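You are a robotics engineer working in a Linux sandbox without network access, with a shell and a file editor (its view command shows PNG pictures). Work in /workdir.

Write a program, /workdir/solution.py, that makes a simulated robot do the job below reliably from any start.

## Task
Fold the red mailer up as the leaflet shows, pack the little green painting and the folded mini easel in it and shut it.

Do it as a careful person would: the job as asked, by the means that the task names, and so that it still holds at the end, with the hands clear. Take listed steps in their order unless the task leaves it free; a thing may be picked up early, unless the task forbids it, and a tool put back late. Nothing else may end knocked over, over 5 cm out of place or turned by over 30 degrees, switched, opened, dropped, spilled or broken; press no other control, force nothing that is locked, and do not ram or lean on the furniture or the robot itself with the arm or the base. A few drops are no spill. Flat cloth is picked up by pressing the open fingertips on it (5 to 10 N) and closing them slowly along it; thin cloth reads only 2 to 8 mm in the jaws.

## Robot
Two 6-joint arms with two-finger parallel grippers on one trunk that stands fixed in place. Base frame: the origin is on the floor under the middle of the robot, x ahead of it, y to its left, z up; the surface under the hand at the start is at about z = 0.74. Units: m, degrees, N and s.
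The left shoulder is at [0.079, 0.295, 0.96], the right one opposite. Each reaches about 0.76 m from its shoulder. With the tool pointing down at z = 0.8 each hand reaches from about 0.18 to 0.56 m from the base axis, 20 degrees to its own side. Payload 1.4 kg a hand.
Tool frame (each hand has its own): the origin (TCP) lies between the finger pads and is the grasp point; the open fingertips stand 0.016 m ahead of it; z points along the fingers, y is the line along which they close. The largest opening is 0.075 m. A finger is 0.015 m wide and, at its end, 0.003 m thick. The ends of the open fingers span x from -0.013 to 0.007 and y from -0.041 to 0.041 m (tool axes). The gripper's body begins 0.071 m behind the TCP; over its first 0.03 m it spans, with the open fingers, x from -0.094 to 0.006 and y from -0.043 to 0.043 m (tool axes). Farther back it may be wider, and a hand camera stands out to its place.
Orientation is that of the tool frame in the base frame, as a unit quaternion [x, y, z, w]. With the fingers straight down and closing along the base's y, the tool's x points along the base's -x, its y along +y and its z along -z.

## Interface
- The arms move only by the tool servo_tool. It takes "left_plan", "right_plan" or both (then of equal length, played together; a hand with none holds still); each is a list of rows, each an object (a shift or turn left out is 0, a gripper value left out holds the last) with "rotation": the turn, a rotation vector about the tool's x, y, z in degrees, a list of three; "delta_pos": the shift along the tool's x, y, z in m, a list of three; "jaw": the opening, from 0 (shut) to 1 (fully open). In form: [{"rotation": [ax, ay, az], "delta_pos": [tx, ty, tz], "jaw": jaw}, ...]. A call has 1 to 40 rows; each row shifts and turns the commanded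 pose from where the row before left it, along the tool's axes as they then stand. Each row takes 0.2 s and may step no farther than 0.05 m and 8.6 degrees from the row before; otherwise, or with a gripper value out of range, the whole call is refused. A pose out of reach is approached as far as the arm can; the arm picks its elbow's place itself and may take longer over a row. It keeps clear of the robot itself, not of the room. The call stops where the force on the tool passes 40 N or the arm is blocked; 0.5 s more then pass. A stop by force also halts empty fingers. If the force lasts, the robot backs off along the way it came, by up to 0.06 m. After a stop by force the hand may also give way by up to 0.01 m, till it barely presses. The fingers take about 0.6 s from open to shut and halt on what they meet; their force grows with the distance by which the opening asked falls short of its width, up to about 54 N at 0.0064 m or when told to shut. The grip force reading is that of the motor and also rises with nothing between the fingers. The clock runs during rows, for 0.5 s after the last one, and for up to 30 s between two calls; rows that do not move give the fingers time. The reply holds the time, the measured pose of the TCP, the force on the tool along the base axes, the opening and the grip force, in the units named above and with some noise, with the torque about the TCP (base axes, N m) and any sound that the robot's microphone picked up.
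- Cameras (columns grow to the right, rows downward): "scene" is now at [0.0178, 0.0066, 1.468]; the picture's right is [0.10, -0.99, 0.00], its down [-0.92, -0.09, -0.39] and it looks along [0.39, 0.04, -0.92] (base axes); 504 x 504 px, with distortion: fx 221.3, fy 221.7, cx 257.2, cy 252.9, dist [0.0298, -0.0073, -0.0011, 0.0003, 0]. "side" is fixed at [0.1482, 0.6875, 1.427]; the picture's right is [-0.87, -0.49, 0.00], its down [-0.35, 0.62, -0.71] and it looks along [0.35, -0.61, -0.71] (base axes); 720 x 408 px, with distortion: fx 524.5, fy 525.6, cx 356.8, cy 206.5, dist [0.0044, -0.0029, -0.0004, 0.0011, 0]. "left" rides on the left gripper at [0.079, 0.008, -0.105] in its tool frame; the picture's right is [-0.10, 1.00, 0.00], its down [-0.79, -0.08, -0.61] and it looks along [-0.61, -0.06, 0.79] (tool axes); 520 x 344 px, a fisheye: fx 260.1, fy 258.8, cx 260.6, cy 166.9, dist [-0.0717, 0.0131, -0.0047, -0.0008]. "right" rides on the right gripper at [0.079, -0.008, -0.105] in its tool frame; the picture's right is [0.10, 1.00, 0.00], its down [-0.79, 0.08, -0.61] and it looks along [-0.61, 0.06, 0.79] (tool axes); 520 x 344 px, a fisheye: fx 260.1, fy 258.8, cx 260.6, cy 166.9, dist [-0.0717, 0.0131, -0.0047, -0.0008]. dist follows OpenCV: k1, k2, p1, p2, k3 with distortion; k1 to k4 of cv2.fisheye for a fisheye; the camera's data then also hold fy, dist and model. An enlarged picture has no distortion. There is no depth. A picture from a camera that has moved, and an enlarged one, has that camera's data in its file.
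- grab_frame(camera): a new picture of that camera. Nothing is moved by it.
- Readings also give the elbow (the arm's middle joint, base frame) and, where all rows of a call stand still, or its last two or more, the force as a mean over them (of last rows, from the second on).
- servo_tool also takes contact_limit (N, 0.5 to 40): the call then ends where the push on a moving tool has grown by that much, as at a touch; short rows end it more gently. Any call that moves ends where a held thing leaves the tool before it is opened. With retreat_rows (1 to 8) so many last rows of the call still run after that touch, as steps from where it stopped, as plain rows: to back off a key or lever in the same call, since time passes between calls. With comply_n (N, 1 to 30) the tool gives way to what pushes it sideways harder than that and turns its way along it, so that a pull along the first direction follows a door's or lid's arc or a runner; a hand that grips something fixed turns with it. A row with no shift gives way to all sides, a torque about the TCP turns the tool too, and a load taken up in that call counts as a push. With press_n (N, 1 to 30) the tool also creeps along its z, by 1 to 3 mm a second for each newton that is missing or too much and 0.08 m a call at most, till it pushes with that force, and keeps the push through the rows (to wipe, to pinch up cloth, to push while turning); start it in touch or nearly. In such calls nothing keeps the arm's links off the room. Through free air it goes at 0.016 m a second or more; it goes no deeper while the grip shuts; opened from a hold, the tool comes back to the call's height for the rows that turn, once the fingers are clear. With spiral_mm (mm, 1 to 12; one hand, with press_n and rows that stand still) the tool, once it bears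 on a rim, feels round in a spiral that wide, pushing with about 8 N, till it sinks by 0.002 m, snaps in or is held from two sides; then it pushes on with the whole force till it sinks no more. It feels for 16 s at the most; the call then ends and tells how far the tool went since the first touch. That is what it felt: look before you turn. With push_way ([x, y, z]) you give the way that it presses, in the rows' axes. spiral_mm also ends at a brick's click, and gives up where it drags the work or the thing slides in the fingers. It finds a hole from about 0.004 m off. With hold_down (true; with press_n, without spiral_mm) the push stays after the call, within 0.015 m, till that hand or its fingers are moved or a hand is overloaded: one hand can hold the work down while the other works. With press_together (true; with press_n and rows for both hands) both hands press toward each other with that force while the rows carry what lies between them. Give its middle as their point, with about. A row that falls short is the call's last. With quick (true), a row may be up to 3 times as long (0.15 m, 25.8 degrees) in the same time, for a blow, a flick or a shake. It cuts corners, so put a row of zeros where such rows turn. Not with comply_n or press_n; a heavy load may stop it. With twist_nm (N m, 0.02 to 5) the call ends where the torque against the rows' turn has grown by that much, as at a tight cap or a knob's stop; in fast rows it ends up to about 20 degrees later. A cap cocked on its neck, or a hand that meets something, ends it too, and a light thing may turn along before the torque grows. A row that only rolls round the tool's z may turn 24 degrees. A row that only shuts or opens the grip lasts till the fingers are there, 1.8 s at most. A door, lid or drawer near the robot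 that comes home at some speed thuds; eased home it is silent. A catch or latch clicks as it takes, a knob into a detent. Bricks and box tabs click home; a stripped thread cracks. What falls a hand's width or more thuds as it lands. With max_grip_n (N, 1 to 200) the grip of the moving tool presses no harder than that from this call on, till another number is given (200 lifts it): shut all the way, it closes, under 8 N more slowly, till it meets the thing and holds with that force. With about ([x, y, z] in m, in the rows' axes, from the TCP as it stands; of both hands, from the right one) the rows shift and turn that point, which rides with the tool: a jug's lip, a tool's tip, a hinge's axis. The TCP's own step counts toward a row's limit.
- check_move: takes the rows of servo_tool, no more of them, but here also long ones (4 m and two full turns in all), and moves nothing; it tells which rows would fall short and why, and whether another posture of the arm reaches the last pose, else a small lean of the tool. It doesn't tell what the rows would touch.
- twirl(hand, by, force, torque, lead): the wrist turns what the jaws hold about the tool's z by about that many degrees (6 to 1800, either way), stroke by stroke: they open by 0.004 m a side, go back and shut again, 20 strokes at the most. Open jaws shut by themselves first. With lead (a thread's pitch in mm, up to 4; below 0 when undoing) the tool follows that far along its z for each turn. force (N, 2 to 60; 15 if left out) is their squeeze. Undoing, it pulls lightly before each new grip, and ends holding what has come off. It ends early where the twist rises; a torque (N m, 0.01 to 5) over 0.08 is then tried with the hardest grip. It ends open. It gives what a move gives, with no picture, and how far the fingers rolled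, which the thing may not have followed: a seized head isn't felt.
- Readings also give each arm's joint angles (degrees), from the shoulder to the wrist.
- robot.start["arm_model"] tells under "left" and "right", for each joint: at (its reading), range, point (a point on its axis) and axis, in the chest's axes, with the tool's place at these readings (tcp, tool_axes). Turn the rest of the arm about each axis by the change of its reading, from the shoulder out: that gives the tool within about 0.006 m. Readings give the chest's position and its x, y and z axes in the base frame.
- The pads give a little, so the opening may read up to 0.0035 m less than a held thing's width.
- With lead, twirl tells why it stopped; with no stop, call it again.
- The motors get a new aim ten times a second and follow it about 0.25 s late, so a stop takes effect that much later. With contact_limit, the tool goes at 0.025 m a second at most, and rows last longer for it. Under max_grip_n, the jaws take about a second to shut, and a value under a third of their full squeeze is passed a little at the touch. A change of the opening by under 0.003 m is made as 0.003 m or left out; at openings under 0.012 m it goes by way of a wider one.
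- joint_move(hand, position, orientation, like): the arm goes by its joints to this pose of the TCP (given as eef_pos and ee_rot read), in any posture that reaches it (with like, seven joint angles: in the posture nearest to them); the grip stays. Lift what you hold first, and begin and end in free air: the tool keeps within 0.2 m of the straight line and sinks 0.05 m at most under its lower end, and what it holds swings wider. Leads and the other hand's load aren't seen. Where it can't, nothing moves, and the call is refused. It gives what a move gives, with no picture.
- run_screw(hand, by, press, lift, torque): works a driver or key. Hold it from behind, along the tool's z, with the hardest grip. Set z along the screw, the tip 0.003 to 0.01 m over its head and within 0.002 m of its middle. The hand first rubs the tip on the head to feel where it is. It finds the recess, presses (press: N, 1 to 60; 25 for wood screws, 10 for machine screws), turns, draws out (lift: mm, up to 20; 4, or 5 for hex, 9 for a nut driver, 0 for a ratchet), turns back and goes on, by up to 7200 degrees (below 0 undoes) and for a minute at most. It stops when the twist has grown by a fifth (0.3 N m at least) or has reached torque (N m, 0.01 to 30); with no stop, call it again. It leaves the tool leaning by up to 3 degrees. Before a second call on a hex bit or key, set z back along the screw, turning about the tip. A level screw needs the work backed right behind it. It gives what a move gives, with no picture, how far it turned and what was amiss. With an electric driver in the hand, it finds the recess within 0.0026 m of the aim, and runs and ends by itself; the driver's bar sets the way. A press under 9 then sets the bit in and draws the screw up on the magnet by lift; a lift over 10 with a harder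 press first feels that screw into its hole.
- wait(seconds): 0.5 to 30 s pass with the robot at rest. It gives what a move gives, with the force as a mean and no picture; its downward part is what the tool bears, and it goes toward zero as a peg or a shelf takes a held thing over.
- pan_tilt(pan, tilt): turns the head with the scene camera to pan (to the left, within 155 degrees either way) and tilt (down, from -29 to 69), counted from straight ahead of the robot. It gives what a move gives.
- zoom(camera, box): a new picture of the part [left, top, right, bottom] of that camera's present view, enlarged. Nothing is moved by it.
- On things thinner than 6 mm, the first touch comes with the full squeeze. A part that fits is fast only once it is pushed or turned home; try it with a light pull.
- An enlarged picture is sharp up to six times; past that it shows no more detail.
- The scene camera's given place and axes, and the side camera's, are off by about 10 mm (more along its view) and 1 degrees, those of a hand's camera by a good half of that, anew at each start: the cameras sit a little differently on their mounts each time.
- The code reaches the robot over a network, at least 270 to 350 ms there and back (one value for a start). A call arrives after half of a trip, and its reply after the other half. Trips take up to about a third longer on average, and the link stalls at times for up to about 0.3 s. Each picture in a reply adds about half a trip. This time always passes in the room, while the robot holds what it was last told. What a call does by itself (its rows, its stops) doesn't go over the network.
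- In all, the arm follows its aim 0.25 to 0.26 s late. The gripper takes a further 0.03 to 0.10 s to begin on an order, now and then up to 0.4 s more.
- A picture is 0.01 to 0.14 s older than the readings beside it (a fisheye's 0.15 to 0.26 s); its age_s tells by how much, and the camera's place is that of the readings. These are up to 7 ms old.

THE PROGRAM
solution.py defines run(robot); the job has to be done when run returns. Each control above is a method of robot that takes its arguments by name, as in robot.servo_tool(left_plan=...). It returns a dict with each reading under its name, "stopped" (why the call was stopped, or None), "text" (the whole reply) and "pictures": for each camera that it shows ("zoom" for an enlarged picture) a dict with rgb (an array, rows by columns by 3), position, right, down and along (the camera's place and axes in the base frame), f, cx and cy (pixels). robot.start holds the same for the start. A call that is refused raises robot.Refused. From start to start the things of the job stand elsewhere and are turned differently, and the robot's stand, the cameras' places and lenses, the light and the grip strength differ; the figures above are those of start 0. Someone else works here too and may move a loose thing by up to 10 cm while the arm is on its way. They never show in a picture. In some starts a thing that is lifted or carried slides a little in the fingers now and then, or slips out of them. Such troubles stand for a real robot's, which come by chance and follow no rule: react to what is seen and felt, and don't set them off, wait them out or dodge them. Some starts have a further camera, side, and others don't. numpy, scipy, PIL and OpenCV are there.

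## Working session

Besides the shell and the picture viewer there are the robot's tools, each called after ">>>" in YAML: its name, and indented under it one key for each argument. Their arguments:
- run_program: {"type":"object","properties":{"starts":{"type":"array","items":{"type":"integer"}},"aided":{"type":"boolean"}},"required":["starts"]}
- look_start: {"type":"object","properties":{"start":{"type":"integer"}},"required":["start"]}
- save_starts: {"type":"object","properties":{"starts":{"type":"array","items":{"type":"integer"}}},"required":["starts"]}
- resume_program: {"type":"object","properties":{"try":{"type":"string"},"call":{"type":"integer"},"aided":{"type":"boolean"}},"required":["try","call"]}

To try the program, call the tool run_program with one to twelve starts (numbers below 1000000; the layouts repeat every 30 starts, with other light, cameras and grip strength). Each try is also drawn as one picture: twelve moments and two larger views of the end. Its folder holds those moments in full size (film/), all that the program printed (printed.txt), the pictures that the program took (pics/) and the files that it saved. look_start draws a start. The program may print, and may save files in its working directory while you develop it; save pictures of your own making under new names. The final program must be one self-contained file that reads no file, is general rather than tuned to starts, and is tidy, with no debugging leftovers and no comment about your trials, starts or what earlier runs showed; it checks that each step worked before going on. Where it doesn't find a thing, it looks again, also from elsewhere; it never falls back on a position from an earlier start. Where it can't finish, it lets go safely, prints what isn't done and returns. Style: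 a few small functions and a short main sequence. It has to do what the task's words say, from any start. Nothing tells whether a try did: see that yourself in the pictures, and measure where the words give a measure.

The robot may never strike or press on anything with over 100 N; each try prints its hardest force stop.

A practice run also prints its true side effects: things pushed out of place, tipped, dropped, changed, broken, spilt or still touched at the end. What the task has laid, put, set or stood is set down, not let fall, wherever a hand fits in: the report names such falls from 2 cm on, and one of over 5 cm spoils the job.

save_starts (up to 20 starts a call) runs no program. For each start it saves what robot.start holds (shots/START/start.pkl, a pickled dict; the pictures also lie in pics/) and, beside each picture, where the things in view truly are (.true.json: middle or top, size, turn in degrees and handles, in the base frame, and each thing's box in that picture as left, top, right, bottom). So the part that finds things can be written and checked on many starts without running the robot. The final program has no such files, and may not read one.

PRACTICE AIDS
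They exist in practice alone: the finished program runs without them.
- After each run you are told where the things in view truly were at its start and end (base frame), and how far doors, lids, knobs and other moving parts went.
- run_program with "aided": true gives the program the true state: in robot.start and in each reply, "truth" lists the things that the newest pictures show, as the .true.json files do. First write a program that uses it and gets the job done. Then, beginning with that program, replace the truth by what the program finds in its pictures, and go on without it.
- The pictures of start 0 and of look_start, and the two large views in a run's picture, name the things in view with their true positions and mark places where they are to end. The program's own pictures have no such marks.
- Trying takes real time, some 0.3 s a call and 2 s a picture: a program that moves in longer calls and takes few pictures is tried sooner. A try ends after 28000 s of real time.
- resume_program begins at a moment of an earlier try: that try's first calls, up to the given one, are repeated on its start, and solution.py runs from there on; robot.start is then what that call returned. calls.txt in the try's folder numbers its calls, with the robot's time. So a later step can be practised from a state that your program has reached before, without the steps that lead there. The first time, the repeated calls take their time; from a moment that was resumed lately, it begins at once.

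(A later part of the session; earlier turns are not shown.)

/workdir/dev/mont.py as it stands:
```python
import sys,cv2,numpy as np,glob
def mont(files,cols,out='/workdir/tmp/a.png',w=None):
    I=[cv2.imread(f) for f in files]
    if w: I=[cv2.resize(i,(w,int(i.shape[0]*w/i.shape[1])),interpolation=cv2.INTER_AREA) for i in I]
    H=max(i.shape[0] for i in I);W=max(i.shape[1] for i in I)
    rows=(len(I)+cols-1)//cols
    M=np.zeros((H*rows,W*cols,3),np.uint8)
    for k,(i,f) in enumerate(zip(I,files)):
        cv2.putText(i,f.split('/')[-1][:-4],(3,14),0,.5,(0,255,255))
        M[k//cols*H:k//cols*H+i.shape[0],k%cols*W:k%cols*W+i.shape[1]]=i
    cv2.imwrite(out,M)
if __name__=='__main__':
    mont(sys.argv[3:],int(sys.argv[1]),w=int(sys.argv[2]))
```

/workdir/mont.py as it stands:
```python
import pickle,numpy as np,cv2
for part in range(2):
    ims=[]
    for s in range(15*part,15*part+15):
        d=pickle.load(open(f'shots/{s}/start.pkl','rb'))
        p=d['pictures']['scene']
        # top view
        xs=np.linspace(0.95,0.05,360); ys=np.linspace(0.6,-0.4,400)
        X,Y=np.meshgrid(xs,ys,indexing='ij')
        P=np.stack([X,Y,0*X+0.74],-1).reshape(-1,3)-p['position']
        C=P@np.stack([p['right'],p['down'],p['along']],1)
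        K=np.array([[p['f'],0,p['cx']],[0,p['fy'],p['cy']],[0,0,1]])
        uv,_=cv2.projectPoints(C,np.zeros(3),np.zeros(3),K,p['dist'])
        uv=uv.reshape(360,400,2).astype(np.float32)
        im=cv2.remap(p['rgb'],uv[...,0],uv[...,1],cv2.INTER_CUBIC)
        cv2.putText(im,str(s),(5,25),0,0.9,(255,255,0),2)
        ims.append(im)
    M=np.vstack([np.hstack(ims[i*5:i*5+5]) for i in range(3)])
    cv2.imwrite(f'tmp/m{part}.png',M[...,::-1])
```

```bash
cd /workdir && cat src/i_goods.py src/j_drag.py src/k_crease.py
```

```text
# ---------------------------------------------------------------- moving the goods

CARRY = 30.0


def reaching(at, pitch, heading, **more):
    """Fingers pitched down along a heading, with the camera under them and their lowest corner at `at`."""
    z = cos(pitch) * cos(heading), cos(pitch) * sin(heading), -sin(pitch)
    return goal(at, z, -UP, point=(6, 0, 0), **more)


def locate(rig, item):
    """Where an item lies, seen from the head or else from the right hand."""
    arm = rig.right
    for heading in (None, 30, 0, -30):
        if heading is None:
            centre, half, camera = (480, -190), 410, "scene"
            view = rig.overhead(centre, half)
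        else:
            centre, half, camera = arm.points[0][:2] + 480 * np.array([cos(heading), sin(heading)]), 240, arm.name
            rig.fly({arm: reaching((*centre, TABLE + 260), 70, heading, gap=FULL_GAP)}, rest=2)
            view = rig.hand_view(arm)
        place = item.find(view, rig.tints[camera], centre, half)
        if place is not None:
            return place
    raise Failed(f"the {item.name} is nowhere to be seen")


def hovering(arm, g):
    return replace(g, at=g.at + 70 * UP - 15 * unit((g.at - arm.points[0]) * [1, 1, 0]))


def plan_grasp(arm, item, place):
    """The squarest grip within reach on an item lying there, and how far short of its middle that is.

    The best pitch is the one at which the hand will fit between the front wall and the lid."""
    radial = arm.bearing(place[:3, 3])
    along = radial + wrap(yaw_of(place) - radial, 180)
    shorts = [-hold * cos(along - yaw_of(place)) for hold in item.holds]
    ways = [(abs(askew) + 45 * rank + 15 * choice, askew, short, pitch)
            for askew in range(-50, 51, 10) for rank, short in enumerate(shorts)
            for choice, pitch in enumerate((np.interp(short, (-23, 0, 23, 34), (49, 53, 66, 73)), 55, 48, 65, 80))]
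    for _, askew, short, pitch in sorted(ways):
        g = reaching(place[:3, 3] - short * np.array([cos(along), sin(along), 0]), pitch, along + askew, gap=FULL_GAP)
        if arm.reaches(g, hovering(arm, g)):
            return g, short
    raise Failed(f"the {item.name} lies out of reach")


def pick(rig, item):
    """Take an item up in the right hand; gives the hand's pitch, and how far short of the middle it grips."""
    arm = rig.right
    park(rig, arm)
    place = locate(rig, item)
    for _ in range(3):
        rig.fly({arm: hovering(arm, plan_grasp(arm, item, place)[0])}, rest=2)
        expected, place = place, item.find(rig.hand_view(arm), rig.tints[arm.name], place[:3, 3], 130)
        require(place is not None, f"the {item.name} is no longer where it was")
        if np.linalg.norm((place - expected)[:3, 3]) < 15:
            break
    g, short = plan_grasp(arm, item, place)
    rig.play({arm: [g.raised(35), g.raised(3), g.pushing(-UP)]}, 10)
    rig.grip(arm, 0, 7)
    if arm.gap > 44:    # only sides that are parallel bear a hard squeeze
        rig.grip(arm, 0, 25)
    log(item.name, 'gap', arm.gap, 'short', short, 'f', arm.force[2], end=' ')
    rig.play({arm: [arm.goal.raised(CARRY)]}, 8)
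    check_held(arm, item)
    return np.degrees(np.arcsin(-g.R[2, 2])), short


def check_held(arm, item):
    require(arm.gap > 15, f"the {item.name} is not in the hand")


def set_down(rig, arm, g):
    """Lower what the hand holds till it rests and draw the fingers off it; gives how far above g that was."""
    rig.play({arm: [g.raised(8), g.pushing(-3 * UP)]}, 10)
    height = apply(arm.true_pose(), TIP)[2] - g.at[2] if arm.gap > 15 else np.inf
    log('down', arm.gap, arm.force, apply(arm.true_pose(), TIP) - g.at)
    rig.grip(arm, arm.gap + 8)
    rig.play({arm: [arm.goal.backed(25), arm.goal.backed(25).raised(70)]}, 15)
    return height


def put_aside(rig, item, y):
    """Lay an item down on the right, out of the way of the folding."""
    arm, spot = rig.right, (max(400, rig.near + 75), y, TABLE)
    pitch, short = pick(rig, item)
    g = reaching(spot, pitch, arm.bearing(spot)).shifted((-short, 0, 0))
    rig.fly({arm: g.raised(CARRY)})
    check_held(arm, item)
    set_down(rig, arm, g)


def pack(rig, item):
    arm = rig.right
    pitch, short = pick(rig, item)
    look(rig)

    def at(u, v, z):
        return reaching((u, min(v, 3 - short), z), pitch, 90).moved(rig.box)

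    rig.fly({arm: at(160, 10, CARRY)})
    check_held(arm, item)
    rig.play({arm: [at(135, 10, 80), at(item.berth, 10, 77)]}, 25)
    check_held(arm, item)
    require(set_down(rig, arm, at(item.berth, 21, CARD)) < 8, f"the {item.name} does not lie in the mailer")


# ---------------------------------------------------------------- making room

REACH, FRONT_REACH = 412, 495    # how far off the mailer may lie: for all work, and for work on its front


def survey_table(rig):
    """See how far from the robot the table begins, and where it stops being free behind the blank."""
    park(rig, *rig.arms)
    grid = level_grid((500, WORK_PLACE[1, 3]), 380, 4)[:, 65:-65]
    rgb = rig.overhead(grid.mean((0, 1)), 380).plan(grid)
    bare = np.linalg.norm(tint(cv2.blur(rgb, (3, 3))) - rig.tints["scene"], axis=-1) < 0.1
    free = cv2.medianBlur(np.uint8(bare | (redness(rgb) > 0.1)), 7).mean(1) > 0.85
    blocked, middle = grid[~free, 0, 0], apply(rig.box, BLANK_MIDDLE)[0]
    rig.near = blocked[blocked < middle - 120].max(initial=rig.near)
    rig.far = blocked[blocked > middle + 120].min(initial=900)


def work_place(rig, farthest):
    """Where the mailer is to lie: within both hands' reach, and as far as can be on the free table."""
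    place = WORK_PLACE.copy()
    place[0, 3] = np.clip(max(min(place[0, 3], rig.far - 300), rig.near + 108), 380, farthest)
    return place


def trail(box, handle, shift, turn):
    """The way to pull a point of the blank for it to trail toward a shift and turn, and what is left."""
    points, middle = [apply(box, handle)], apply(box, BLANK_MIDDLE)
    for _ in range(8):
        lever = np.cross(UP, points[-1] - middle)
        step = shift + np.radians(turn) * lever
        step /= max(1, np.linalg.norm(step) / 18)
        turned = lever @ step / (GYRATION ** 2 + lever @ lever)
        moved = step - turned * lever
        middle, shift, turn = middle + moved, shift - moved, turn - np.degrees(turned)
        points.append(points[-1] + step)
    return points, np.hypot(np.linalg.norm(shift), GYRATION * np.radians(turn))


def plan_drag(rig, shift, turn, weight):
    """The arm and the goals of the best pull within reach."""
    flat = [panel for name, panel in PANELS.items() if folded(rig.angles)[name][2, 2] > cos(15)]
    handles = [BLANK_MIDDLE + CARD * UP + 25 * unit(shift) @ rig.box[:3, :3]]
    handles += [(*(panel.outline.min(0) + panel.outline.max(0)) / 2, CARD) for panel in flat]
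    for points, _ in sorted((trail(rig.box, handle, shift, turn) for handle in handles), key=lambda way: way[1]):
        push = 3 * unit(points[-1] - points[0]) - weight * UP
        for arm in sorted(rig.arms, key=lambda arm: np.linalg.norm(points[-1] - arm.points[1])):
            goals = [reaching(point, 78, arm.bearing(point), push=push) for point in points]
            if np.min(points, 0)[0] > rig.near + 30 and arm.reaches(goals[0].raised(70), goals[-1].raised(70), *goals):
                return arm, goals
    raise Failed("the mailer lies out of reach")


def lies_at(rig, place, slack):
    return np.linalg.norm(np.r_[(place - rig.box)[:2, 3], wrap(yaw_of(place) - yaw_of(rig.box))] / (12, 16, 4)) < slack


def drag_blank(rig, place):
    """Slide the blank to its place under the fingertips: first along, then round."""
    weight, before = 8, np.inf
    for _ in range(20):
        park(rig, *rig.arms)
        look(rig)
        if lies_at(rig, place, 1):
            return
        shift, turn = apply(place, BLANK_MIDDLE) - apply(rig.box, BLANK_MIDDLE), wrap(yaw_of(place) - yaw_of(rig.box))
        left = np.hypot(np.linalg.norm(shift), GYRATION * np.radians(turn))
        weight, before = min(14, weight + 2 * (left > 0.85 * before)), left
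        arm, goals = plan_drag(rig, 1.25 * shift, 1.25 * turn * (np.linalg.norm(shift) < 70), weight)
        rig.fly({arm: goals[0].raised(70)})
        rig.play({arm: [goals[0].raised(6), replace(goals[0], push=-weight * UP)]}, 12)
        rig.play({arm: goals}, 20)
        log(f'{arm.name[0]}{weight}:{left:.0f}', end=' ')
        rig.play({arm: [goals[-1].raised(70)]}, 20)
    raise Failed("the mailer does not slide to where both hands can fold it")


def keep_in_reach(rig, farthest=REACH):
    if not lies_at(rig, work_place(rig, farthest), 2):
        drag_blank(rig, work_place(rig, farthest))
    rise(rig, *rig.arms)


# ---------------------------------------------------------------- creasing the blank

U, V = np.eye(3)[:2]
FRONT, BACK = -1, 1
ENDS = {FRONT: "front", BACK: "back"}


def on(panel, point, **angles):
    """Where a point of a panel is at these angles, given by kind of crease."""
    return apply(folded({name: angles.get(name.split()[-1], 0) for name in CREASES})[panel], point)


def rise(rig, *arms):
    """Take the hands up off the mailer and out to its sides."""
    low = [arm for arm in arms if rig.aim(arm).at[2] < 120]
    if low:
        rig.both({arm: [rig.aim(arm).raised(4)] for arm in low}, pace=7)
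        rig.both({arm: [rig.aim(arm).raised(124 - rig.aim(arm).at[2])] for arm in low}, pace=40)
    rig.travel({arm: goal((225, -30, 170), (-0.3, 0, -1), gap=arm.goal.gap) for arm in arms})


def hold_down(rig, arm, u, v):
    """Pin the blank to the table, with the wrist leant out of the other hand's way."""
    g = goal((u, v, 2), (-0.65, np.interp(v, (-80, 0, 20, 80), (0.25, 0, 0, 0.7)), -1), U)
    rig.go(arm, g.raised(90), g.raised(20), pace=40)
    rig.go(arm, g.raised(3), pace=8)
    rig.press(arm, g, 21)


def lever(hinge, v, angle, radius, lean, inward=0, onward=0, lift=0):
    """Shut fingers with their flat against a panel that stands at `angle` on a crease along v."""
    out, ahead = U * cos(angle) + UP * sin(angle), UP * cos(angle) - U * sin(angle)
    z = -sin(lean), np.interp(v, (-80, 0, 80), (-0.1, 0, 0.38)), -cos(lean)
    return goal((hinge, v, lift) + radius * out, z, push=onward * ahead - inward * out, point=(0, 2, 0))


def pry(rig, arm, hinge, edge, v):
    """Lift a flat panel's edge off the table by the friction of the fingers pushed against it."""
    at, r = partial(lever, hinge, v), edge - hinge
    g = at(0, r + 6, -5)
    rig.go(arm, g.raised(90), g.raised(20), pace=40)
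    rig.go(arm, g.raised(5), g.pushing(-7 * UP), at(0, r, -5, 13, -7), pace=5)
    rig.go(arm, *[at(a, r, -5 - 0.4 * a, 10, 1) for a in range(5, 51, 5)], pace=8)
    rig.go(arm, at(45, r + 15, -8), at(15, r + 15, 10), pace=15)


def crease_ear(rig, arm, end):
    """Lay an ear right over, so that it springs back to stand upright."""
    v = 78 * end
    at = partial(lever, 85, v)
    keep_in_reach(rig, REACH if end == BACK else FRONT_REACH)
    hold_down(rig, rig.other(arm), 25, v)
    pry(rig, arm, 85, 137, v)
    over = [at(a, 40, 25, lift=a / 35) for a in range(20, 181, 20)]
    rig.go(arm, at(4, 60, 25), at(6, 44, 25), *over, at(180, 40, 25, onward=4, lift=5), pace=12)
    rig.go(arm, *[at(a, 40, 25, lift=5) for a in range(160, 59, -25)], pace=25)
    rise(rig, *rig.arms)
    confirm(rig, {f"{arm.name} {ENDS[end]} ear": 91}, 0.85)


def curl_side(rig, arm):
    """Bend the end of a side wall up far enough for a finger to get under it."""
    keep_in_reach(rig)
    hold_down(rig, rig.other(arm), 45, 15)
    pry(rig, arm, 154, 210.5, 0)
    rise(rig, *rig.arms)
    confirm(rig, {arm.name + " inner": 13}, 0.55)


def on_ear(end, spot, gap, angle, inward=0, onward=0, off=0, roll=0):
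    """A finger laid across the edge of an ear whose wall is at `angle`."""
    at = on("right back ear", (*spot, CARD / 2), back=angle, ear=97)
    out, flip, R = unit((at - (0, 56.5, CARD / 2)) * [0, 1, 1]), np.array([1, end, 1]), spin(U * roll)
    pitch, flank = np.interp(angle, (0, 60), (42, 30)), gap / 2 or np.interp(angle, (50, 70), (-5, 5))
    along, across = (-cos(pitch), 0.3 * (gap > 0), -sin(pitch)), (sin(pitch), 0, -cos(pitch))
    return goal((at + off * out) * flip, R @ along, R @ across, (onward * np.cross(U, out) - inward * out) * flip, gap,
                point=(6, -end * flank, -18))


def ready_ear(rig, arm, end):
    """Bend an ear in again, if it has been borne on before and so may splay out."""
    if (arm, end) not in rig.used_ears:
        rig.used_ears.add((arm, end))
        return
    _, v, z = on("right back ear", (112, 84, 0), back=rig.angles[ENDS[end]], ear=90)
    outside, inside = [goal((u, end * v, z), (-cos(50), 0, -sin(50)), -UP) for u in (120, 52)]
    rig.travel({arm: outside.raised(70)})
    rig.go(arm, outside, pace=25)
    rig.go(arm, inside.pushing(-2 * U), pace=12, rest=2)
    rig.go(arm, outside, outside.raised(70), pace=25)


def crease_wall(rig, arm, end):
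    """Stand the front or back wall up by its ear; it springs halfway back."""
    at = partial(on_ear, end, (124, 105), 0)
    keep_in_reach(rig)
    hold_down(rig, rig.other(arm), 30, 0)
    ready_ear(rig, arm, end)
    first = rig.angles[ENDS[end]]
    rig.travel({arm: at(first, off=15).raised(70)})
    rig.go(arm, at(first, off=15), pace=30)
    rig.go(arm, at(first, 3), *[at(a, 6.5, 4.2 + 0.8 * end) for a in np.linspace(first, 92 + 5 * end, 11)])
    rig.go(arm, *[at(a, 2) for a in (82, 70, 55)], at(42), at(42, off=15), pace=15)
    rise(rig, *rig.arms)
    confirm(rig, {ENDS[end]: 39 - 4 * end})
```

```bash
cd /workdir && cat src/l_tray.py src/m_lid.py src/n_main.py
```

```text
# ---------------------------------------------------------------- putting up the tray

def front_grip(angle, gap, height=32):
    slant = max(angle, 78)
    return goal(on("front", (48, -56.5 - height, CARD / 2), front=angle), (-0.5, cos(slant), -sin(slant)), U, gap=gap)


def pinch_front(rig, arm):
    """Stand the front wall up between the fingers, and hold the mailer by it."""
    g = front_grip(rig.angles["front"], 40, 42).shifted(-5 * V)
    rig.go(arm, g.raised(90), g.raised(40), pace=40)
    rig.go(arm, g, pace=12)
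    rig.go(arm, front_grip(60, 26, 38), front_grip(75, 14, 34), front_grip(88, 8), pace=7)
    rig.go(arm, front_grip(88, 0), front_grip(88, 0).pushing(-10 * UP), rest=2)
    require(1 < arm.gap < 5, "the front wall is not between the fingers")


def let_go_front(rig, arm):
    rig.go(arm, front_grip(88, 0), front_grip(88, 12), rest=2)
    rig.go(arm, front_grip(88, 12, 75), pace=12)
    rise(rig, arm)


def hold_ears(rig, arm):
    """Draw the back wall up by its ear and bear on both ears of this side, which keeps both walls up."""
    for end in ENDS:
        ready_ear(rig, arm, end)
    at, first = partial(on_ear, BACK, (102, 112.5), 69), rig.angles["back"]
    rig.travel({arm: at(first, off=12).raised(60)})
    rig.go(arm, at(first, off=12), pace=30)
    rig.go(arm, *[at(first + t * (97 - first), 8 + 5 * t, 9.5 * t, roll=-12 * min(1, 2 * t))
                  for t in np.linspace(0, 1, 7)], pace=7)
    rig.go(arm, at(92).shifted(-5 * V).pushing(-24 * UP - V), pace=5)
    for _ in range(5):
        off_middle = rig.box[:3, 0] @ arm.moment / max(arm.force[2], 8)
        log('off', off_middle, end=' ')
        g = rig.aim(arm)
        if abs(off_middle) < 22:
            rig.go(arm, g.shifted(2 * V).pushing(-24 * UP).opened(g.gap + 3.5), rest=2)    # eases both walls to upright
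            return
        rig.go(arm, replace(g, R=spin(U * off_middle / 70) @ g.R), pace=4, rest=1)
    raise Failed("the fingers do not bear on both ears")


def side_grip(z, gap, v=-8, pitch=25):
    return goal((85, v, z), (0, sin(pitch), -cos(pitch)), gap=gap)


def push_ears(rig, arm):
    """Push both ears of this side well in, since one that splays out blocks the side wall."""
    def at(u):
        return goal((u, 0, 24), (-cos(50), 0, -sin(50)), -UP, gap=54)

    rig.travel({arm: at(122).raised(70)})
    rig.go(arm, at(122), pace=25)
    rig.go(arm, at(58).pushing(-3 * U), pace=12, rest=2)
    rig.go(arm, at(110), at(130).raised(75), pace=25)


def straddle(u, z, gap, pitch=25, lean=0):
    """Fingers either side of a side wall, the inner one at (u, z)."""
    along = -sin(lean), sin(pitch) * cos(lean), -cos(pitch) * cos(lean)
    return goal((u, -8, z), along, gap=gap, point=(0, gap / 2 + 1, 0))


def raise_side(rig, arm):
    """Get a finger under a side wall's curled end and swing the whole side upright."""
    def at(angle):
        late = ramp(angle, 35, 90)
        r = 81 + 19 * late
        return straddle(92 + r * cos(angle), r * sin(angle), 50 * late ** 2, 25 * late, 55 - 50 * late)

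    under = [straddle(u, z, 0, 0, 55) for u, z in ((232, 2), (203, 2), (192, 12), (176, 14))]
    rig.travel({arm: under[0].raised(90)})
    rig.go(arm, under[0].raised(20), pace=40)
    rig.go(arm, under[0], *[g.pushing(-2 * U) for g in under[1:]], pace=7)
    rig.go(arm, *[at(a).pushing(2 * (UP * cos(a + 20) - U * sin(a + 20))) for a in range(20, 91, 10)])


def rolling(angle):
    """One finger on the inner wall, `angle` past upright, and the other outside the outer wall."""
    r = np.interp(angle, (0, 45, 90, 150), (40, 38, 40, 51))
    u = 88.2 - 6.8 * ramp(angle, 0, 90) - r * sin(angle) + 3 * cos(angle)
    return straddle(u, 60.4 + r * cos(angle) + 3 * sin(angle), 50 if angle <= 90 else 90 - u, 25, 5 * ramp(angle, 165, 120))


def roll_side(rig, arm):
    """Roll the inner wall over the ears, and pinch it to the outer wall."""
    rig.go(arm, *map(rolling, range(15, 151, 15)), pace=12)
    rig.go(arm, straddle(64, 10, 26), straddle(74, 13, 16), straddle(84, 16, 0), rest=4)
    note(rig, 'rolled', arm.name)
    require(5 < arm.gap < 13, f"the {arm.name} inner wall does not come down")


def seat_side(rig, arm):
    """Stroke the pinched side wall down till its tabs click into their slots, and press on its top.

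    A front or back wall that leans is in the way of that, so the other hand rocks them between strokes."""
    other = rig.other(arm)
    held = rig.aim(other)
    for rock, squeeze in ((0, 7), (7, 7), (-7, 7), (14, 12), (0, 12)):
        rig.both({arm: [side_grip(17, 0).pushing(-(squeeze + 7) * UP)], other: [held.shifted(rock * V)]})
        rig.grip(arm, 0, squeeze)
        rig.both({arm: [rig.aim(arm).shifted(-3 * UP)], other: [held]}, pace=3)
        note(rig, 'stroke', arm.name)
        rig.go(arm, side_grip(14, 0))
        rig.grip(arm, 12)
        if "click" in rig.heard:
            break
        rig.go(arm, side_grip(20, 12))
        rig.grip(arm, 0)
    rig.go(arm, side_grip(14, 24), side_grip(75, 24), pace=15)
    require("click" in rig.heard, f"the tabs of the {arm.name} side wall do not click home")
    rig.go(arm, side_grip(75, 4), pace=15, rest=1)
    rig.go(arm, side_grip(65, 4), pace=6)
    rig.press(arm, side_grip(64, 4), 25, pace=6, rest=2)
    rig.go(arm, side_grip(65, 4), side_grip(80, 4), pace=15)


def fold_side(rig, arm):
    push_ears(rig, arm)
    raise_side(rig, arm)
    note(rig, 'raised', arm.name)
    rig.heard = ""
    roll_side(rig, arm)
    seat_side(rig, arm)
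    rig.angles.update({f"{arm.name} {part}": 90 for part in ("front ear", "back ear", "outer", "top", "inner")})


def hold_side(rig, arm):
    rig.go(arm, side_grip(80, 26), side_grip(25, 26), side_grip(25, 0), side_grip(25, 0).pushing(-8 * UP), pace=12)


def let_go_side(rig, arm):
    rig.grip(arm, 20)
    rig.go(arm, rig.aim(arm).raised(70), pace=15)
    rise(rig, arm)


def fold_first_side(rig):
    """Stand the front and back walls up, and lock them with the right side wall."""
    keep_in_reach(rig)
    hold_down(rig, rig.left, 45, 15)
    pinch_front(rig, rig.right)
    rise(rig, rig.left)
    confirm(rig, {"front": 88})
    hold_ears(rig, rig.left)
    let_go_front(rig, rig.right)
    confirm(rig, {"back": 90, "front": 88}, 0.9)
    fold_side(rig, rig.right)


def fold_second_side(rig):
    hold_side(rig, rig.right)
    rise(rig, rig.left)
    confirm(rig, {"back": 90}, 0.9)
    fold_side(rig, rig.left)
    rise(rig, rig.left)
    let_go_side(rig, rig.right)
    confirm(rig, {"left outer": 90, "right outer": 90}, 0.9)


# ---------------------------------------------------------------- shutting the lid

def sideways(at, pitch, yaw=0, **more):
    """Fingers that come in from the side, with the camera under them."""
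    return goal(at, (-cos(pitch) * cos(yaw), cos(pitch) * sin(yaw), -sin(pitch)), -UP, **more)


def outside(panel, spot, off=0, **angles):
    """A point this far off the outer face of a part of the lid, and the way into that face."""
    at = on(panel, (*spot, -off), back=90, **angles)
    return at, on(panel, (*spot, 1 - off), back=90, **angles) - at


def hold_lid(rig, arm):
    g = sideways((66, 57, 105), 30, gap=40)
    rig.travel({arm: g.backed(95)})
    rig.go(arm, g, pace=15)
    rig.go(arm, g.opened(0), rest=2)
    rig.go(arm, g.opened(0).pushing(-8 * UP))
    require(1 < arm.gap < 5, "the lid is not between the fingers")


def let_go_lid(rig, arm):
    rig.grip(arm, 30)
    rig.go(arm, rig.aim(arm).backed(0), rig.aim(arm).backed(90), pace=15)


def crease_wing(rig, arm):
    """Fold a wing flat on the lid with one finger, and end pinching both with the other behind."""
    def at(angle, off=1):
        point, inward = outside("right wing", (np.interp(angle, (90, 170), (116, 106)), 167), off, wing=angle)
        gap = min(56, 66 - point[1]) if angle > 90 else 56
        return sideways(point, 26, push=3 * inward * (angle < 130 and off == 1), gap=gap, point=(0, gap / 2 + 1, 0))

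    pinch = sideways((56, 54, 102), 25)
    rig.travel({arm: at(0, 18).backed(35)})
    rig.go(arm, at(0, 18), *map(at, range(0, 151, 15)), pinch, pinch.pushing(-8 * UP), rest=2)
    require(4 < arm.gap < 9, f"the {arm.name} wing is not folded onto the lid")
    rig.angles[arm.name + " wing"] = 103


def let_go_wing(rig, arm):
    rig.grip(arm, 20)
    rig.go(arm, sideways((56, 54, 102), 25, gap=20), sideways((64, 30, 105), 25, gap=FULL_GAP),
           sideways((100, 30, 120), 28, gap=FULL_GAP), pace=12)


def crease_flap(rig, arm):
    def at(angle, force=7, off=2):
        point, inward = outside("flap", (25, 268), off, flap=angle)
        return sideways(point, 40, 5, push=force * inward)

    rig.travel({arm: at(0, 0, 15).backed(60)})
    rig.go(arm, at(0, 0, 15), at(0, 0), *map(at, range(10, 91, 10)))
    rig.go(arm, at(70, 3), at(45, 0), at(45, 0, 20).backed(60), pace=20)
    rise(rig, arm)


def hold_top(rig, arm):
    """Bear on the top of a side wall, clear of the lid's way."""
    g = sideways((85, -24, 62), 30, gap=36, point=(6, 0, 0))
    rig.travel({arm: g.backed(40).raised(30)})
    rig.go(arm, g.raised(10), g, pace=8)
    rig.press(arm, g, 22)


def guide(rig, arm, *goals):
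    """Go through the goals one by one, making up for how far the fingers trailed at the last."""
    lead = np.zeros(3)
    for g in goals:
        rig.go(arm, g.shifted(lead), pace=8)
        lead = np.clip(lead - 0.8 * (rig.tip(arm) - g.at), -15, 15)


def tuck(rig, arm):
    """Bring the lid down with one finger while the other keeps the flap bent in, then press it home."""
    def hand(at, lean, gap, finger, push):
        R = spin(U * lean)
        return goal(at, R @ (-1, 0, -1), R @ -UP, push, gap, (6, finger * gap / 2, 0))

    def by_flap(lid, flap, force, off=0):
        point, inward = outside("flap", (-15, 262), off, lid=lid, flap=flap)
        return hand(point, np.interp(flap, (60, 116), (5, -12)), 58, 1, force * inward)

    def by_both(lid):
        low, in_flap = outside("flap", (-15, 259), lid=lid, flap=116)
        high, in_lid = outside("lid", (-15, np.interp(lid, (5, 60), (200, 185))), lid=lid)
        span = high - low
        return hand(high, np.degrees(np.arctan2(span[2], span[1])), np.linalg.norm(span), -1, 4 * in_flap + 3 * in_lid)

    def by_lid(lid, force):
        point, inward = outside("lid", (-15, 185), lid=lid)
        return hand(point, -8, 62, -1, force * inward)

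    other, first = rig.other(arm), by_flap(0, 52, 0, 25)
    rig.travel({arm: first.shifted(130 * U)})
    rig.go(arm, first, pace=30)
    guide(rig, arm, by_flap(0, 52, 0), by_flap(7, 80, 2), by_flap(5, 100, 3), by_flap(0, 116, 4),
          *map(by_both, (5, 17, 30, 42, 52, 60, 69)))
    rig.go(arm, by_lid(71, 6), pace=6)
    rig.go(other, rig.aim(other).raised(4), rig.aim(other).raised(4).backed(40), pace=8)
    rig.go(arm, by_lid(90, 15), pace=6)
    rise(rig, arm)
    rise(rig, other)


def shut_lid(rig):
    left, right = rig.left, rig.right
    rise(rig, left, right)
    look(rig)
    hold_lid(rig, left)
    crease_wing(rig, right)
    let_go_lid(rig, left)
    look(rig)
    crease_wing(rig, left)
    let_go_wing(rig, right)
    note(rig, 'wings', 'scene')
    crease_flap(rig, right)
    confirm(rig, {"flap": 52}, 0.5)
    hold_top(rig, right)
    let_go_wing(rig, left)
    note(rig, 'ready', 'scene')
    tuck(rig, left)
    check_shut(rig)


def check_shut(rig):
    """Look from above that nothing sticks out, and from the side that the lid stays down."""
    rig.angles.update(lid=90, flap=90)
    confirm(rig, {"flap": 90, "left wing": 90, "right wing": 90})
    rig.travel({rig.right: sideways((200, 0, 110), 40, gap=FULL_GAP)})
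    rig.go(rig.right, rig.aim(rig.right), rest=2)
    rig.angles["lid"] = scan_crease(rig.hand_view(rig.right), rig.box, rig.angles, "lid")
    log('lid', rig.angles["lid"])
    require(rig.angles["lid"] > 83, "the lid does not stay shut")


# ---------------------------------------------------------------- the job

def let_go(rig):
    """Set down or release whatever the hands hold, and take them away."""
    for arm in sorted(rig.arms, key=lambda arm: -arm.goal.push[2]):
        g = arm.goal
        if g.at[2] > TABLE + 165:
            continue
        if g.gap == 0 and arm.gap > 20:
            set_down(rig, arm, g.raised(TABLE + 4 - g.at[2]))
            continue
        rig.play({arm: [g.raised(3)]}, 7)
        rig.grip(arm, max(g.gap, 24))
        rig.play({arm: [arm.goal.raised(6).backed(70), arm.goal.backed(70).raised(60)]}, 15)
    park(rig, *rig.arms)


def attempt(rig, step, *args, tries=3):
    """Do a step, which raises Failed unless it has worked; if so, let go, look again and retry."""
    for _ in range(tries - 1):
        try:
            return step(rig, *args)
        except Failed as complaint:
            print(f"Trying again: {complaint}.")
        let_go(rig)
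        look(rig, rig.angles)
    return step(rig, *args)


def make_room(rig):
    find_blank(rig)
    attempt(rig, calibrate_arms)
    survey_table(rig)
    attempt(rig, put_aside, PAINTING, -480, tries=5)
    attempt(rig, put_aside, EASEL, -390, tries=5)
    survey_table(rig)
    attempt(rig, drag_blank, work_place(rig, FRONT_REACH))
    attempt(rig, calibrate_arms)


def fold_tray(rig):
    for end in (FRONT, BACK):
        for arm in rig.arms:
            attempt(rig, crease_ear, arm, end)
    for arm in rig.arms:
        attempt(rig, curl_side, arm)
    for end in (BACK, FRONT):
        attempt(rig, crease_wall, rig.right, end)
    attempt(rig, fold_first_side)
    attempt(rig, fold_second_side)


def pack_goods(rig):
    for item in (PAINTING, EASEL):
        attempt(rig, pack, item, tries=5)


def run(robot):
    rig = Rig(robot)
    undone = ["folding the mailer", "packing the painting and the easel", "shutting the lid"]
    try:
        make_room(rig)
        for stage in (fold_tray, pack_goods, shut_lid):
            stage(rig)
            undone.pop(0)
    except Failed as complaint:
        print(f"Not done: {', '.join(undone)}, because {complaint}.")
    try:
        let_go(rig)
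    except Failed as complaint:
        print(f"The hands could not be taken away, because {complaint}.")
```

```bash
cd /workdir && ls runs | tail -8; for s in 47 34 35 40; do echo == $s; cat runs/091_start$s/printed.txt | cut -c1-220 | head -40; done
```

```text
089_start5
090_start5
091_start31
091_start34
091_start35
091_start40
091_start44
091_start47
== 47
#1 look 0 -0 y0    | g 75 75 f 3 2
#2 look 0 0 y0    | g 75 75 f 5 4
   >> stopped in row 9 (right hand): the force on the tool passed its limit at 45 N (the readings are from after the stop); the commanded pose is now the measured one
Trying again: stopped in row 9 (right hand): the force on the tool passed its limit at 45 N (the readings are from after the stop); the commanded pose is now the measured one.
#3 look -0 0 y0    | g 75 75 f 21 2
   >> stopped in row 9 (right hand): the force on the tool passed its limit at 40 N (the readings are from after the stop); the commanded pose is now the measured one
Trying again: stopped in row 9 (right hand): the force on the tool passed its limit at 40 N (the readings are from after the stop); the commanded pose is now the measured one.
#4 look 0 0 y0    | g 75 75 f 9 2
painting gap 51.8 short 0.0 f 12.1 down 51.8 [-3.1  3.2 12.6] [-3.8  1.4 -1.4]
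easel gap 47.2 short -23.0 f 3.4 down 47.2 [-2.9  1.9 10.1] [-5.4  0.4 -1.3]
#5 look -0 0 y-0    | g 73 75 f 23 1
r8:209 #6 look -37 37 y21 *   | g 75 75 f 14 1
r8:145 #7 look 48 35 y18 *   | g 75 75 f 12 2
l8:104 #8 look 22 -56 y19 *   | g 75 75 f 2 9
r8:72 #9 look -2 15 y4    | g 75 75 f 11 1
r8:54 #10 look 4 24 y10    | g 75 75 f 12 1
r8:20 #11 look 3 15 y4    | g 75 75 f 12 1
#12 look 0 -0 y-0    | g 75 75 f 0 0
#13 look -0 0 y-0    | g 75 75 f 5 4
#14 look 2 2 y-0  rfe=90  | g 0 0 f 16 31
#15 look -4 3 y-0  lfe=91  | g 0 0 f 32 16
#16 look 2 4 y-0  rbe=89  | g 0 0 f 20 24
#17 look -3 4 y0  lbe=90  | g 0 0 f 21 19
#18 look 0 0 y-0  ri=6  | g 0 0 f 11 28
Trying again: the mailer's right inner panel is not folded.
#19 look 0 -1 y0    | g 75 75 f 2 1
#20 look 0 0 y0  ri=21  | g 0 0 f 11 27
#21 look -0 0 y-0  li=12  | g 0 0 f 29 13
#22 look 0 0 y-0  back=37  | g 0 0 f 12 27
Traceback (most recent call last):
  File "solution.py", line 1512, in run
    stage(rig)
    ~~~~~^^^^^
  File "solution.py", line 1635, in g
    def g(rig,*a): save(rig,f.__name__);return f(rig,*a)
                                               ~^^^^^^^^
== 34
#1 look 0 0 y0    | g 75 75 f 2 2
#2 look -0 0 y-0    | g 75 75 f 5 5
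painting gap 51.8 short -0.0 f 3.2 down 51.8 [-2.8  1.7  8.2] [-3.1  3.1 -2.7]
easel gap 47.4 short 23.0 f 3.0    >> stopped in row 5 (right hand): the force on the tool passed its limit at 40 N (the readings are from after the stop); the commanded pose is now the measured one
Trying again: stopped in row 5 (right hand): the force on the tool passed its limit at 40 N (the readings are from after the stop); the commanded pose is now the measured one.
down 47.4 [-6.2  2.6 14.4] [-5.1  1.5 -1.4]
#3 look 0 0 y0    | g 73 75 f 16 3
easel gap 47.4 short 23.0 f 4.3 down 47.4 [-0.6 -0.1  5.4] [-5.2  0.3 -2.1]
#4 look 0 -0 y0    | g 75 75 f 8 1
l8:198 #5 look 97 -22 y-2 *   | g 75 75 f 2 13
l8:101 #6 look 81 -34 y-8 *   | g 75 75 f 2 14
l8:27 #7 look -7 20 y-5    | g 75 75 f 2 12
r8:15 #8 look -3 -8 y-3    | g 75 75 f 5 2
#9 look -0 -0 y0    | g 75 75 f 0 0
#10 look 0 0 y-0    | g 75 75 f 4 5
#11 look 3 3 y0  rfe=91  | g 0 0 f 12 32
#12 look -3 3 y-0  lfe=91  | g 0 0 f 32 14
#13 look 2 4 y-0  rbe=90  | g 0 0 f 14 26
#14 look -2 4 y0  lbe=90  | g 0 0 f 28 17
#15 look 0 -0 y0  ri=13  | g 0 0 f 11 27
#16 look -0 -0 y-0  li=12  | g 0 0 f 27 12
#17 look 1 -1 y-1  back=35  | g 0 0 f 11 30
Traceback (most recent call last):
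  File "solution.py", line 1512, in run
    stage(rig)
    ~~~~~^^^^^
  File "solution.py", line 1635, in g
    def g(rig,*a): save(rig,f.__name__);return f(rig,*a)
                                               ~^^^^^^^^
  File "solution.py", line 1496, in fold_tray
    attempt(rig, crease_wall, rig.right, end)
    ~~~~~~~^^^^^^^^^^^^^^^^^^^^^^^^^^^^^^^^^^
  File "solution.py", line 1470, in attempt
    return step(rig, *args)
  File "solution.py", line 1635, in g
    def g(rig,*a): save(rig,f.__name__);return f(rig,*a)
== 35
#1 look -0 -0 y-0    | g 75 75 f 2 3
#2 look 0 0 y0    | g 75 75 f 5 5
painting gap 51.6 short 0.0 f 2.5 down 51.4 [-6.1  3.2 18. ] [-0.9 -0.6  2.4]
easel gap 47.5 short 23.0 f 0.5 down 47.5 [-5.3  1.5 12.2] [-5.3  0.7 -2.1]
#3 look -0 -0 y-0    | g 75 75 f 24 2
l8:221 #4 look 88 -1 y-1 *   | g 75 75 f 2 15
r8:135 #5 look 51 -7 y1    | g 75 75 f 10 2
r8:89 #6 look 50 -6 y1    | g 75 75 f 6 1
l8:53 #7 look 18 7 y-11    | g 75 75 f 2 16
r8:18 #8 look -1 -10 y-3    | g 75 75 f 7 2
#9 look 0 -0 y-0    | g 75 75 f 0 0
#10 look -0 0 y0    | g 75 75 f 4 4
#11 look 3 3 y0  rfe=91  | g 0 0 f 12 33
#12 look -3 2 y-0  lfe=90  | g 0 0 f 30 15
#13 look 3 5 y-0  rbe=90  | g 0 0 f 15 28
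#14 look -1 3 y0  lbe=90  | g 0 0 f 26 14
#15 look 0 0 y-0  ri=14  | g 0 0 f 10 28
#16 look -0 -0 y0    | g 75 75 f 2 2
r8:23 #17 look -3 -15 y-2    | g 75 75 f 10 2
#18 look -0 0 y-0  li=13  | g 0 0 f 27 11
#19 look 1 -2 y-2  back=35  | g 0 0 f 11 26
Traceback (most recent call last):
  File "solution.py", line 1512, in run
    stage(rig)
    ~~~~~^^^^^
  File "solution.py", line 1635, in g
    def g(rig,*a): save(rig,f.__name__);return f(rig,*a)
                                               ~^^^^^^^^
  File "solution.py", line 1496, in fold_tray
    attempt(rig, crease_wall, rig.right, end)
    ~~~~~~~^^^^^^^^^^^^^^^^^^^^^^^^^^^^^^^^^^
  File "solution.py", line 1470, in attempt
    return step(rig, *args)
  File "solution.py", line 1635, in g
    def g(rig,*a): save(rig,f.__name__);return f(rig,*a)
                   ~~~~^^^^^^^^^^^^^^^^
== 40
#1 look 0 0 y0    | g 75 75 f 2 2
#2 look 0 -0 y0    | g 75 75 f 5 4
painting gap 51.8 short -0.0 f 7.9 down 51.8 [-4.5  3.3 12.6] [-4.7  2.3 -2.7]
easel gap 0.0 short 23.0 f 6.7 Trying again: the easel is not in the hand.
#3 look -0 0 y-0    | g 75 75 f 18 2
easel gap 50.4 short 34.0 f 1.6 down 50.4 [-1.9  0.1  5.9] [-3.3  1.7 -1. ]
#4 look 0 -0 y0    | g 75 75 f 10 1
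l8:147 #5 look 111 17 y-1 *   | g 75 75 f 2 12
l8:36 #6 look 34 0 y2    | g 75 75 f 2 12
#7 look -0 0 y-0    | g 75 75 f 0 0
#8 look 0 -0 y0    | g 75 75 f 4 4
#9 look 2 3 y-0  rfe=91  | g 0 0 f 11 31
#10 look -2 2 y0  lfe=90  | g 0 0 f 28 12
#11 look 0 0 y0    | g 75 75 f 2 2
Trying again: the mailer lies out of reach.
#12 look -0 -1 y-0    | g 75 75 f 2 2
#13 look 0 0 y0    | g 75 75 f 2 1
Trying again: the mailer lies out of reach.
#14 look 0 0 y0    | g 75 75 f 1 1
#15 look 0 0 y0    | g 75 75 f 1 1
Not done: folding the mailer, packing the painting and the easel, shutting the lid, because the mailer lies out of reach.
```

```bash
cd /workdir && cat sv; cat dev/v.py | head -80; ls dev tmp/*.py
```

```text
#!/bin/sh
d=$(ls -d /workdir/runs/${1}* | tail -1); echo $d; cat $d/saved.txt | while read a n t; do echo -n "$n:$(grep " $t s wait" $d/calls.txt | cut -d' ' -f1) "; done; echo
import pickle,json,glob,sys,time,re
for f in sorted(glob.glob('/workdir/src/*.py')): exec(compile(open(f).read(),f,'exec'))
np.set_printoptions(precision=1,suppress=True,linewidth=200)
def shot(k):
    st=pickle.load(open(f'/workdir/shots/{k}/start.pkl','rb'));T={}
    for f in glob.glob(f'/workdir/shots/{k}/pics/*.true.json'):
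        t=json.load(open(f));t=t.get('things',t) if isinstance(t,dict) else t
        T.update({x['name']:x for x in t})
    return st,T
def show(ims,cols,out='/workdir/tmp/a.png'):
    ims=[np.clip(i,0,255).astype('u1') for i in ims];ims+=[ims[0]*0]*(-len(ims)%cols)
    cv2.imwrite(out,np.vstack([np.hstack(ims[i:i+cols]) for i in range(0,len(ims),cols)])[...,::-1])
def label(im,t):
    im=np.ascontiguousarray(np.clip(im,0,255).astype('u1'));cv2.putText(im,str(t),(3,14),0,.5,(0,0,255),1);return im
def pic(f):
    d=json.load(open(f[:-4]+'.json'));d=d.get('camera',d) if isinstance(d.get('camera'),dict) else d;d['rgb']=cv2.imread(f)[...,::-1];return d
def overlay(v,box,angles,k=1):
    im=cv2.resize(v.rgb,None,fx=k,fy=k).clip(0,255).astype('u1')
    for T,p in zip(panel_poses(box,angles),PANELS.values()):
        o=np.vstack([np.linspace(a,b,6) for a,b in panel_sides(p)])
        cv2.polylines(im,[np.int32(((v.pixels(apply(T,np.insert(o,2,1.4,1)))+.5)*k-.5)*16)],True,(0,255,255),1,cv2.LINE_AA,4)
    return im
FLAT=dict.fromkeys(CREASES,0.)
def sub(f,a,b):
    s=open(f).read();assert a in s,(f,a);open(f,'w').write(s.replace(a,b))
def old_rig(k,t):
    class R: start=shot(k%30)[0]
    rig=Rig(R);rig.nominal={a.name:a.mount for a in rig.arms}
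    S=pickle.load(open(sorted(glob.glob(f'/workdir/tmp/s2_{t}_*'))[-1],'rb'));vars(rig).update(S[0])
    for a,v in zip(rig.arms,S[1]): vars(a).update(v)
    return rig
def hand_pic(rig,f):
    a=rig.right if 'right' in f else rig.left;v=View(pic(f))
    q=a.solve(v.pose@inverse(rig.nominal[a.name]),np.array((0,40,100,45,90,0.)))[0];v.pose=a.true_pose(q)@a.mount;return v
def cut(f,a,b,new):
    s=open(f).read();i=s.index(a);j=s.index(b,i) if b else len(s);open(f,'w').write(s[:i]+new+s[j:])
tmp/k.py
tmp/k2.py
tmp/l.py
tmp/p.py
tmp/q.py
tmp/q2.py
tmp/r.py
tmp/steps.py
tmp/sw.py
tmp/t2.py
tmp/x.py
tmp/y.py
tmp/z.py

dev:
an_probe.py
an_probe2.py
an_probe3.py
base.py
cal0.py
chor0.py
chor_054.py
chor_065.py
chor_066.py
e1.py
e10.py
e11.py
e12.py
e13.py
e14.py
e2.py
e3.py
e4.py
e5.py
e6.py
e7.py
e8.py
e9.py
f1.py
f2.py
g1.py
h2.py
harness.py
kin.py
log.py
mock.py
mont.py
rig0.py
rig1.py
sim.py
t1.py
v.py
vis0.py
```

```bash
cd /workdir && ls runs/091_start47 runs/091_start47/pics | head -80; grep -n -i -B4 -A2 "stopped" runs/091_start47/calls.txt | cut -c1-260 | head -40;  grep -n -i -B4 -A2 "stopped" runs/091_start34/calls.txt | cut -c1-260 | head -20; sed -n 45,75p runs/091_start47/calls.txt | cut -c1-200
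```

```text
runs/091_start47:
calls.txt
film
film.png
look_01.pkl
look_02.pkl
look_03.pkl
look_04.pkl
look_05.pkl
look_06.pkl
look_07.pkl
look_08.pkl
look_09.pkl
look_10.pkl
look_11.pkl
look_12.pkl
look_13.pkl
look_14.pkl
look_15.pkl
look_16.pkl
look_17.pkl
look_18.pkl
look_19.pkl
look_20.pkl
look_21.pkl
look_22.pkl
pics
printed.txt
saved.txt
solution.py

runs/091_start47/pics:
000_left.json
000_left.png
000_right.json
000_right.png
000_scene.json
000_scene.png
000_side.json
000_side.png
006_scene.json
006_scene.png
007_zoom.json
007_zoom.png
008_zoom.json
008_zoom.png
011_right.json
011_right.png
013_right.json
013_right.png
016_right.json
016_right.png
019_right.json
019_right.png
021_right.json
021_right.png
024_right.json
024_right.png
026_right.json
026_right.png
029_right.json
029_right.png
033_left.json
033_left.png
035_left.json
035_left.png
038_left.json
038_left.png
041_left.json
041_left.png
043_left.json
043_left.png
046_left.json
046_left.png
048_left.json
048_left.png
051_left.json
051_left.png
053_zoom.json
053_zoom.png
45 94.9 s servo_tool
46 95.1 s zoom
47 96.6 s wait
48 99.0 s servo_tool
49 99.3 s zoom
50 104.5 s servo_tool
51 104.8 s grab_frame
52 108.4 s servo_tool
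53 109.4 s servo_tool
54 110.4 s servo_tool
55 113.0 s servo_tool
56 117.0 s servo_tool
57 118.0 s joint_move
58 119.0 s joint_move
59 119.3 s zoom
60 121.1 s wait
61 123.5 s servo_tool
62 123.8 s zoom
63 129.0 s servo_tool
64 129.2 s grab_frame
65 132.8 s servo_tool
66 133.8 s servo_tool
67 134.8 s servo_tool
68 137.4 s servo_tool
69 141.4 s servo_tool
70 142.4 s joint_move
71 143.4 s joint_move
72 143.7 s zoom
73 145.6 s wait
74 148.1 s servo_tool
75 148.3 s zoom
```

```bash
cd /workdir && ls runs/091_start47/pics/*.png | sed -n 24,36p; ls runs/091_start34/pics/*.png | sed -n 22,36p; python3 dev/mont.py 3 520 $(ls runs/091_start47/pics/*.png | sed -n 26,34p)
```

```text
runs/091_start47/pics/053_zoom.png
runs/091_start47/pics/058_zoom.png
runs/091_start47/pics/062_zoom.png
runs/091_start47/pics/065_right.png
runs/091_start47/pics/075_zoom.png
runs/091_start47/pics/079_zoom.png
runs/091_start47/pics/081_right.png
runs/091_start47/pics/091_zoom.png
runs/091_start47/pics/094_zoom.png
runs/091_start47/pics/097_right.png
runs/091_start47/pics/110_zoom.png
runs/091_start47/pics/113_right.png
runs/091_start47/pics/126_zoom.png
runs/091_start34/pics/048_left.png
runs/091_start34/pics/051_left.png
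runs/091_start34/pics/053_zoom.png
runs/091_start34/pics/058_zoom.png
runs/091_start34/pics/062_zoom.png
runs/091_start34/pics/065_right.png
runs/091_start34/pics/079_zoom.png
runs/091_start34/pics/081_right.png
runs/091_start34/pics/097_zoom.png
runs/091_start34/pics/101_zoom.png
runs/091_start34/pics/103_right.png
runs/091_start34/pics/115_zoom.png
runs/091_start34/pics/117_zoom.png
runs/091_start34/pics/125_zoom.png
runs/091_start34/pics/126_zoom.png
```

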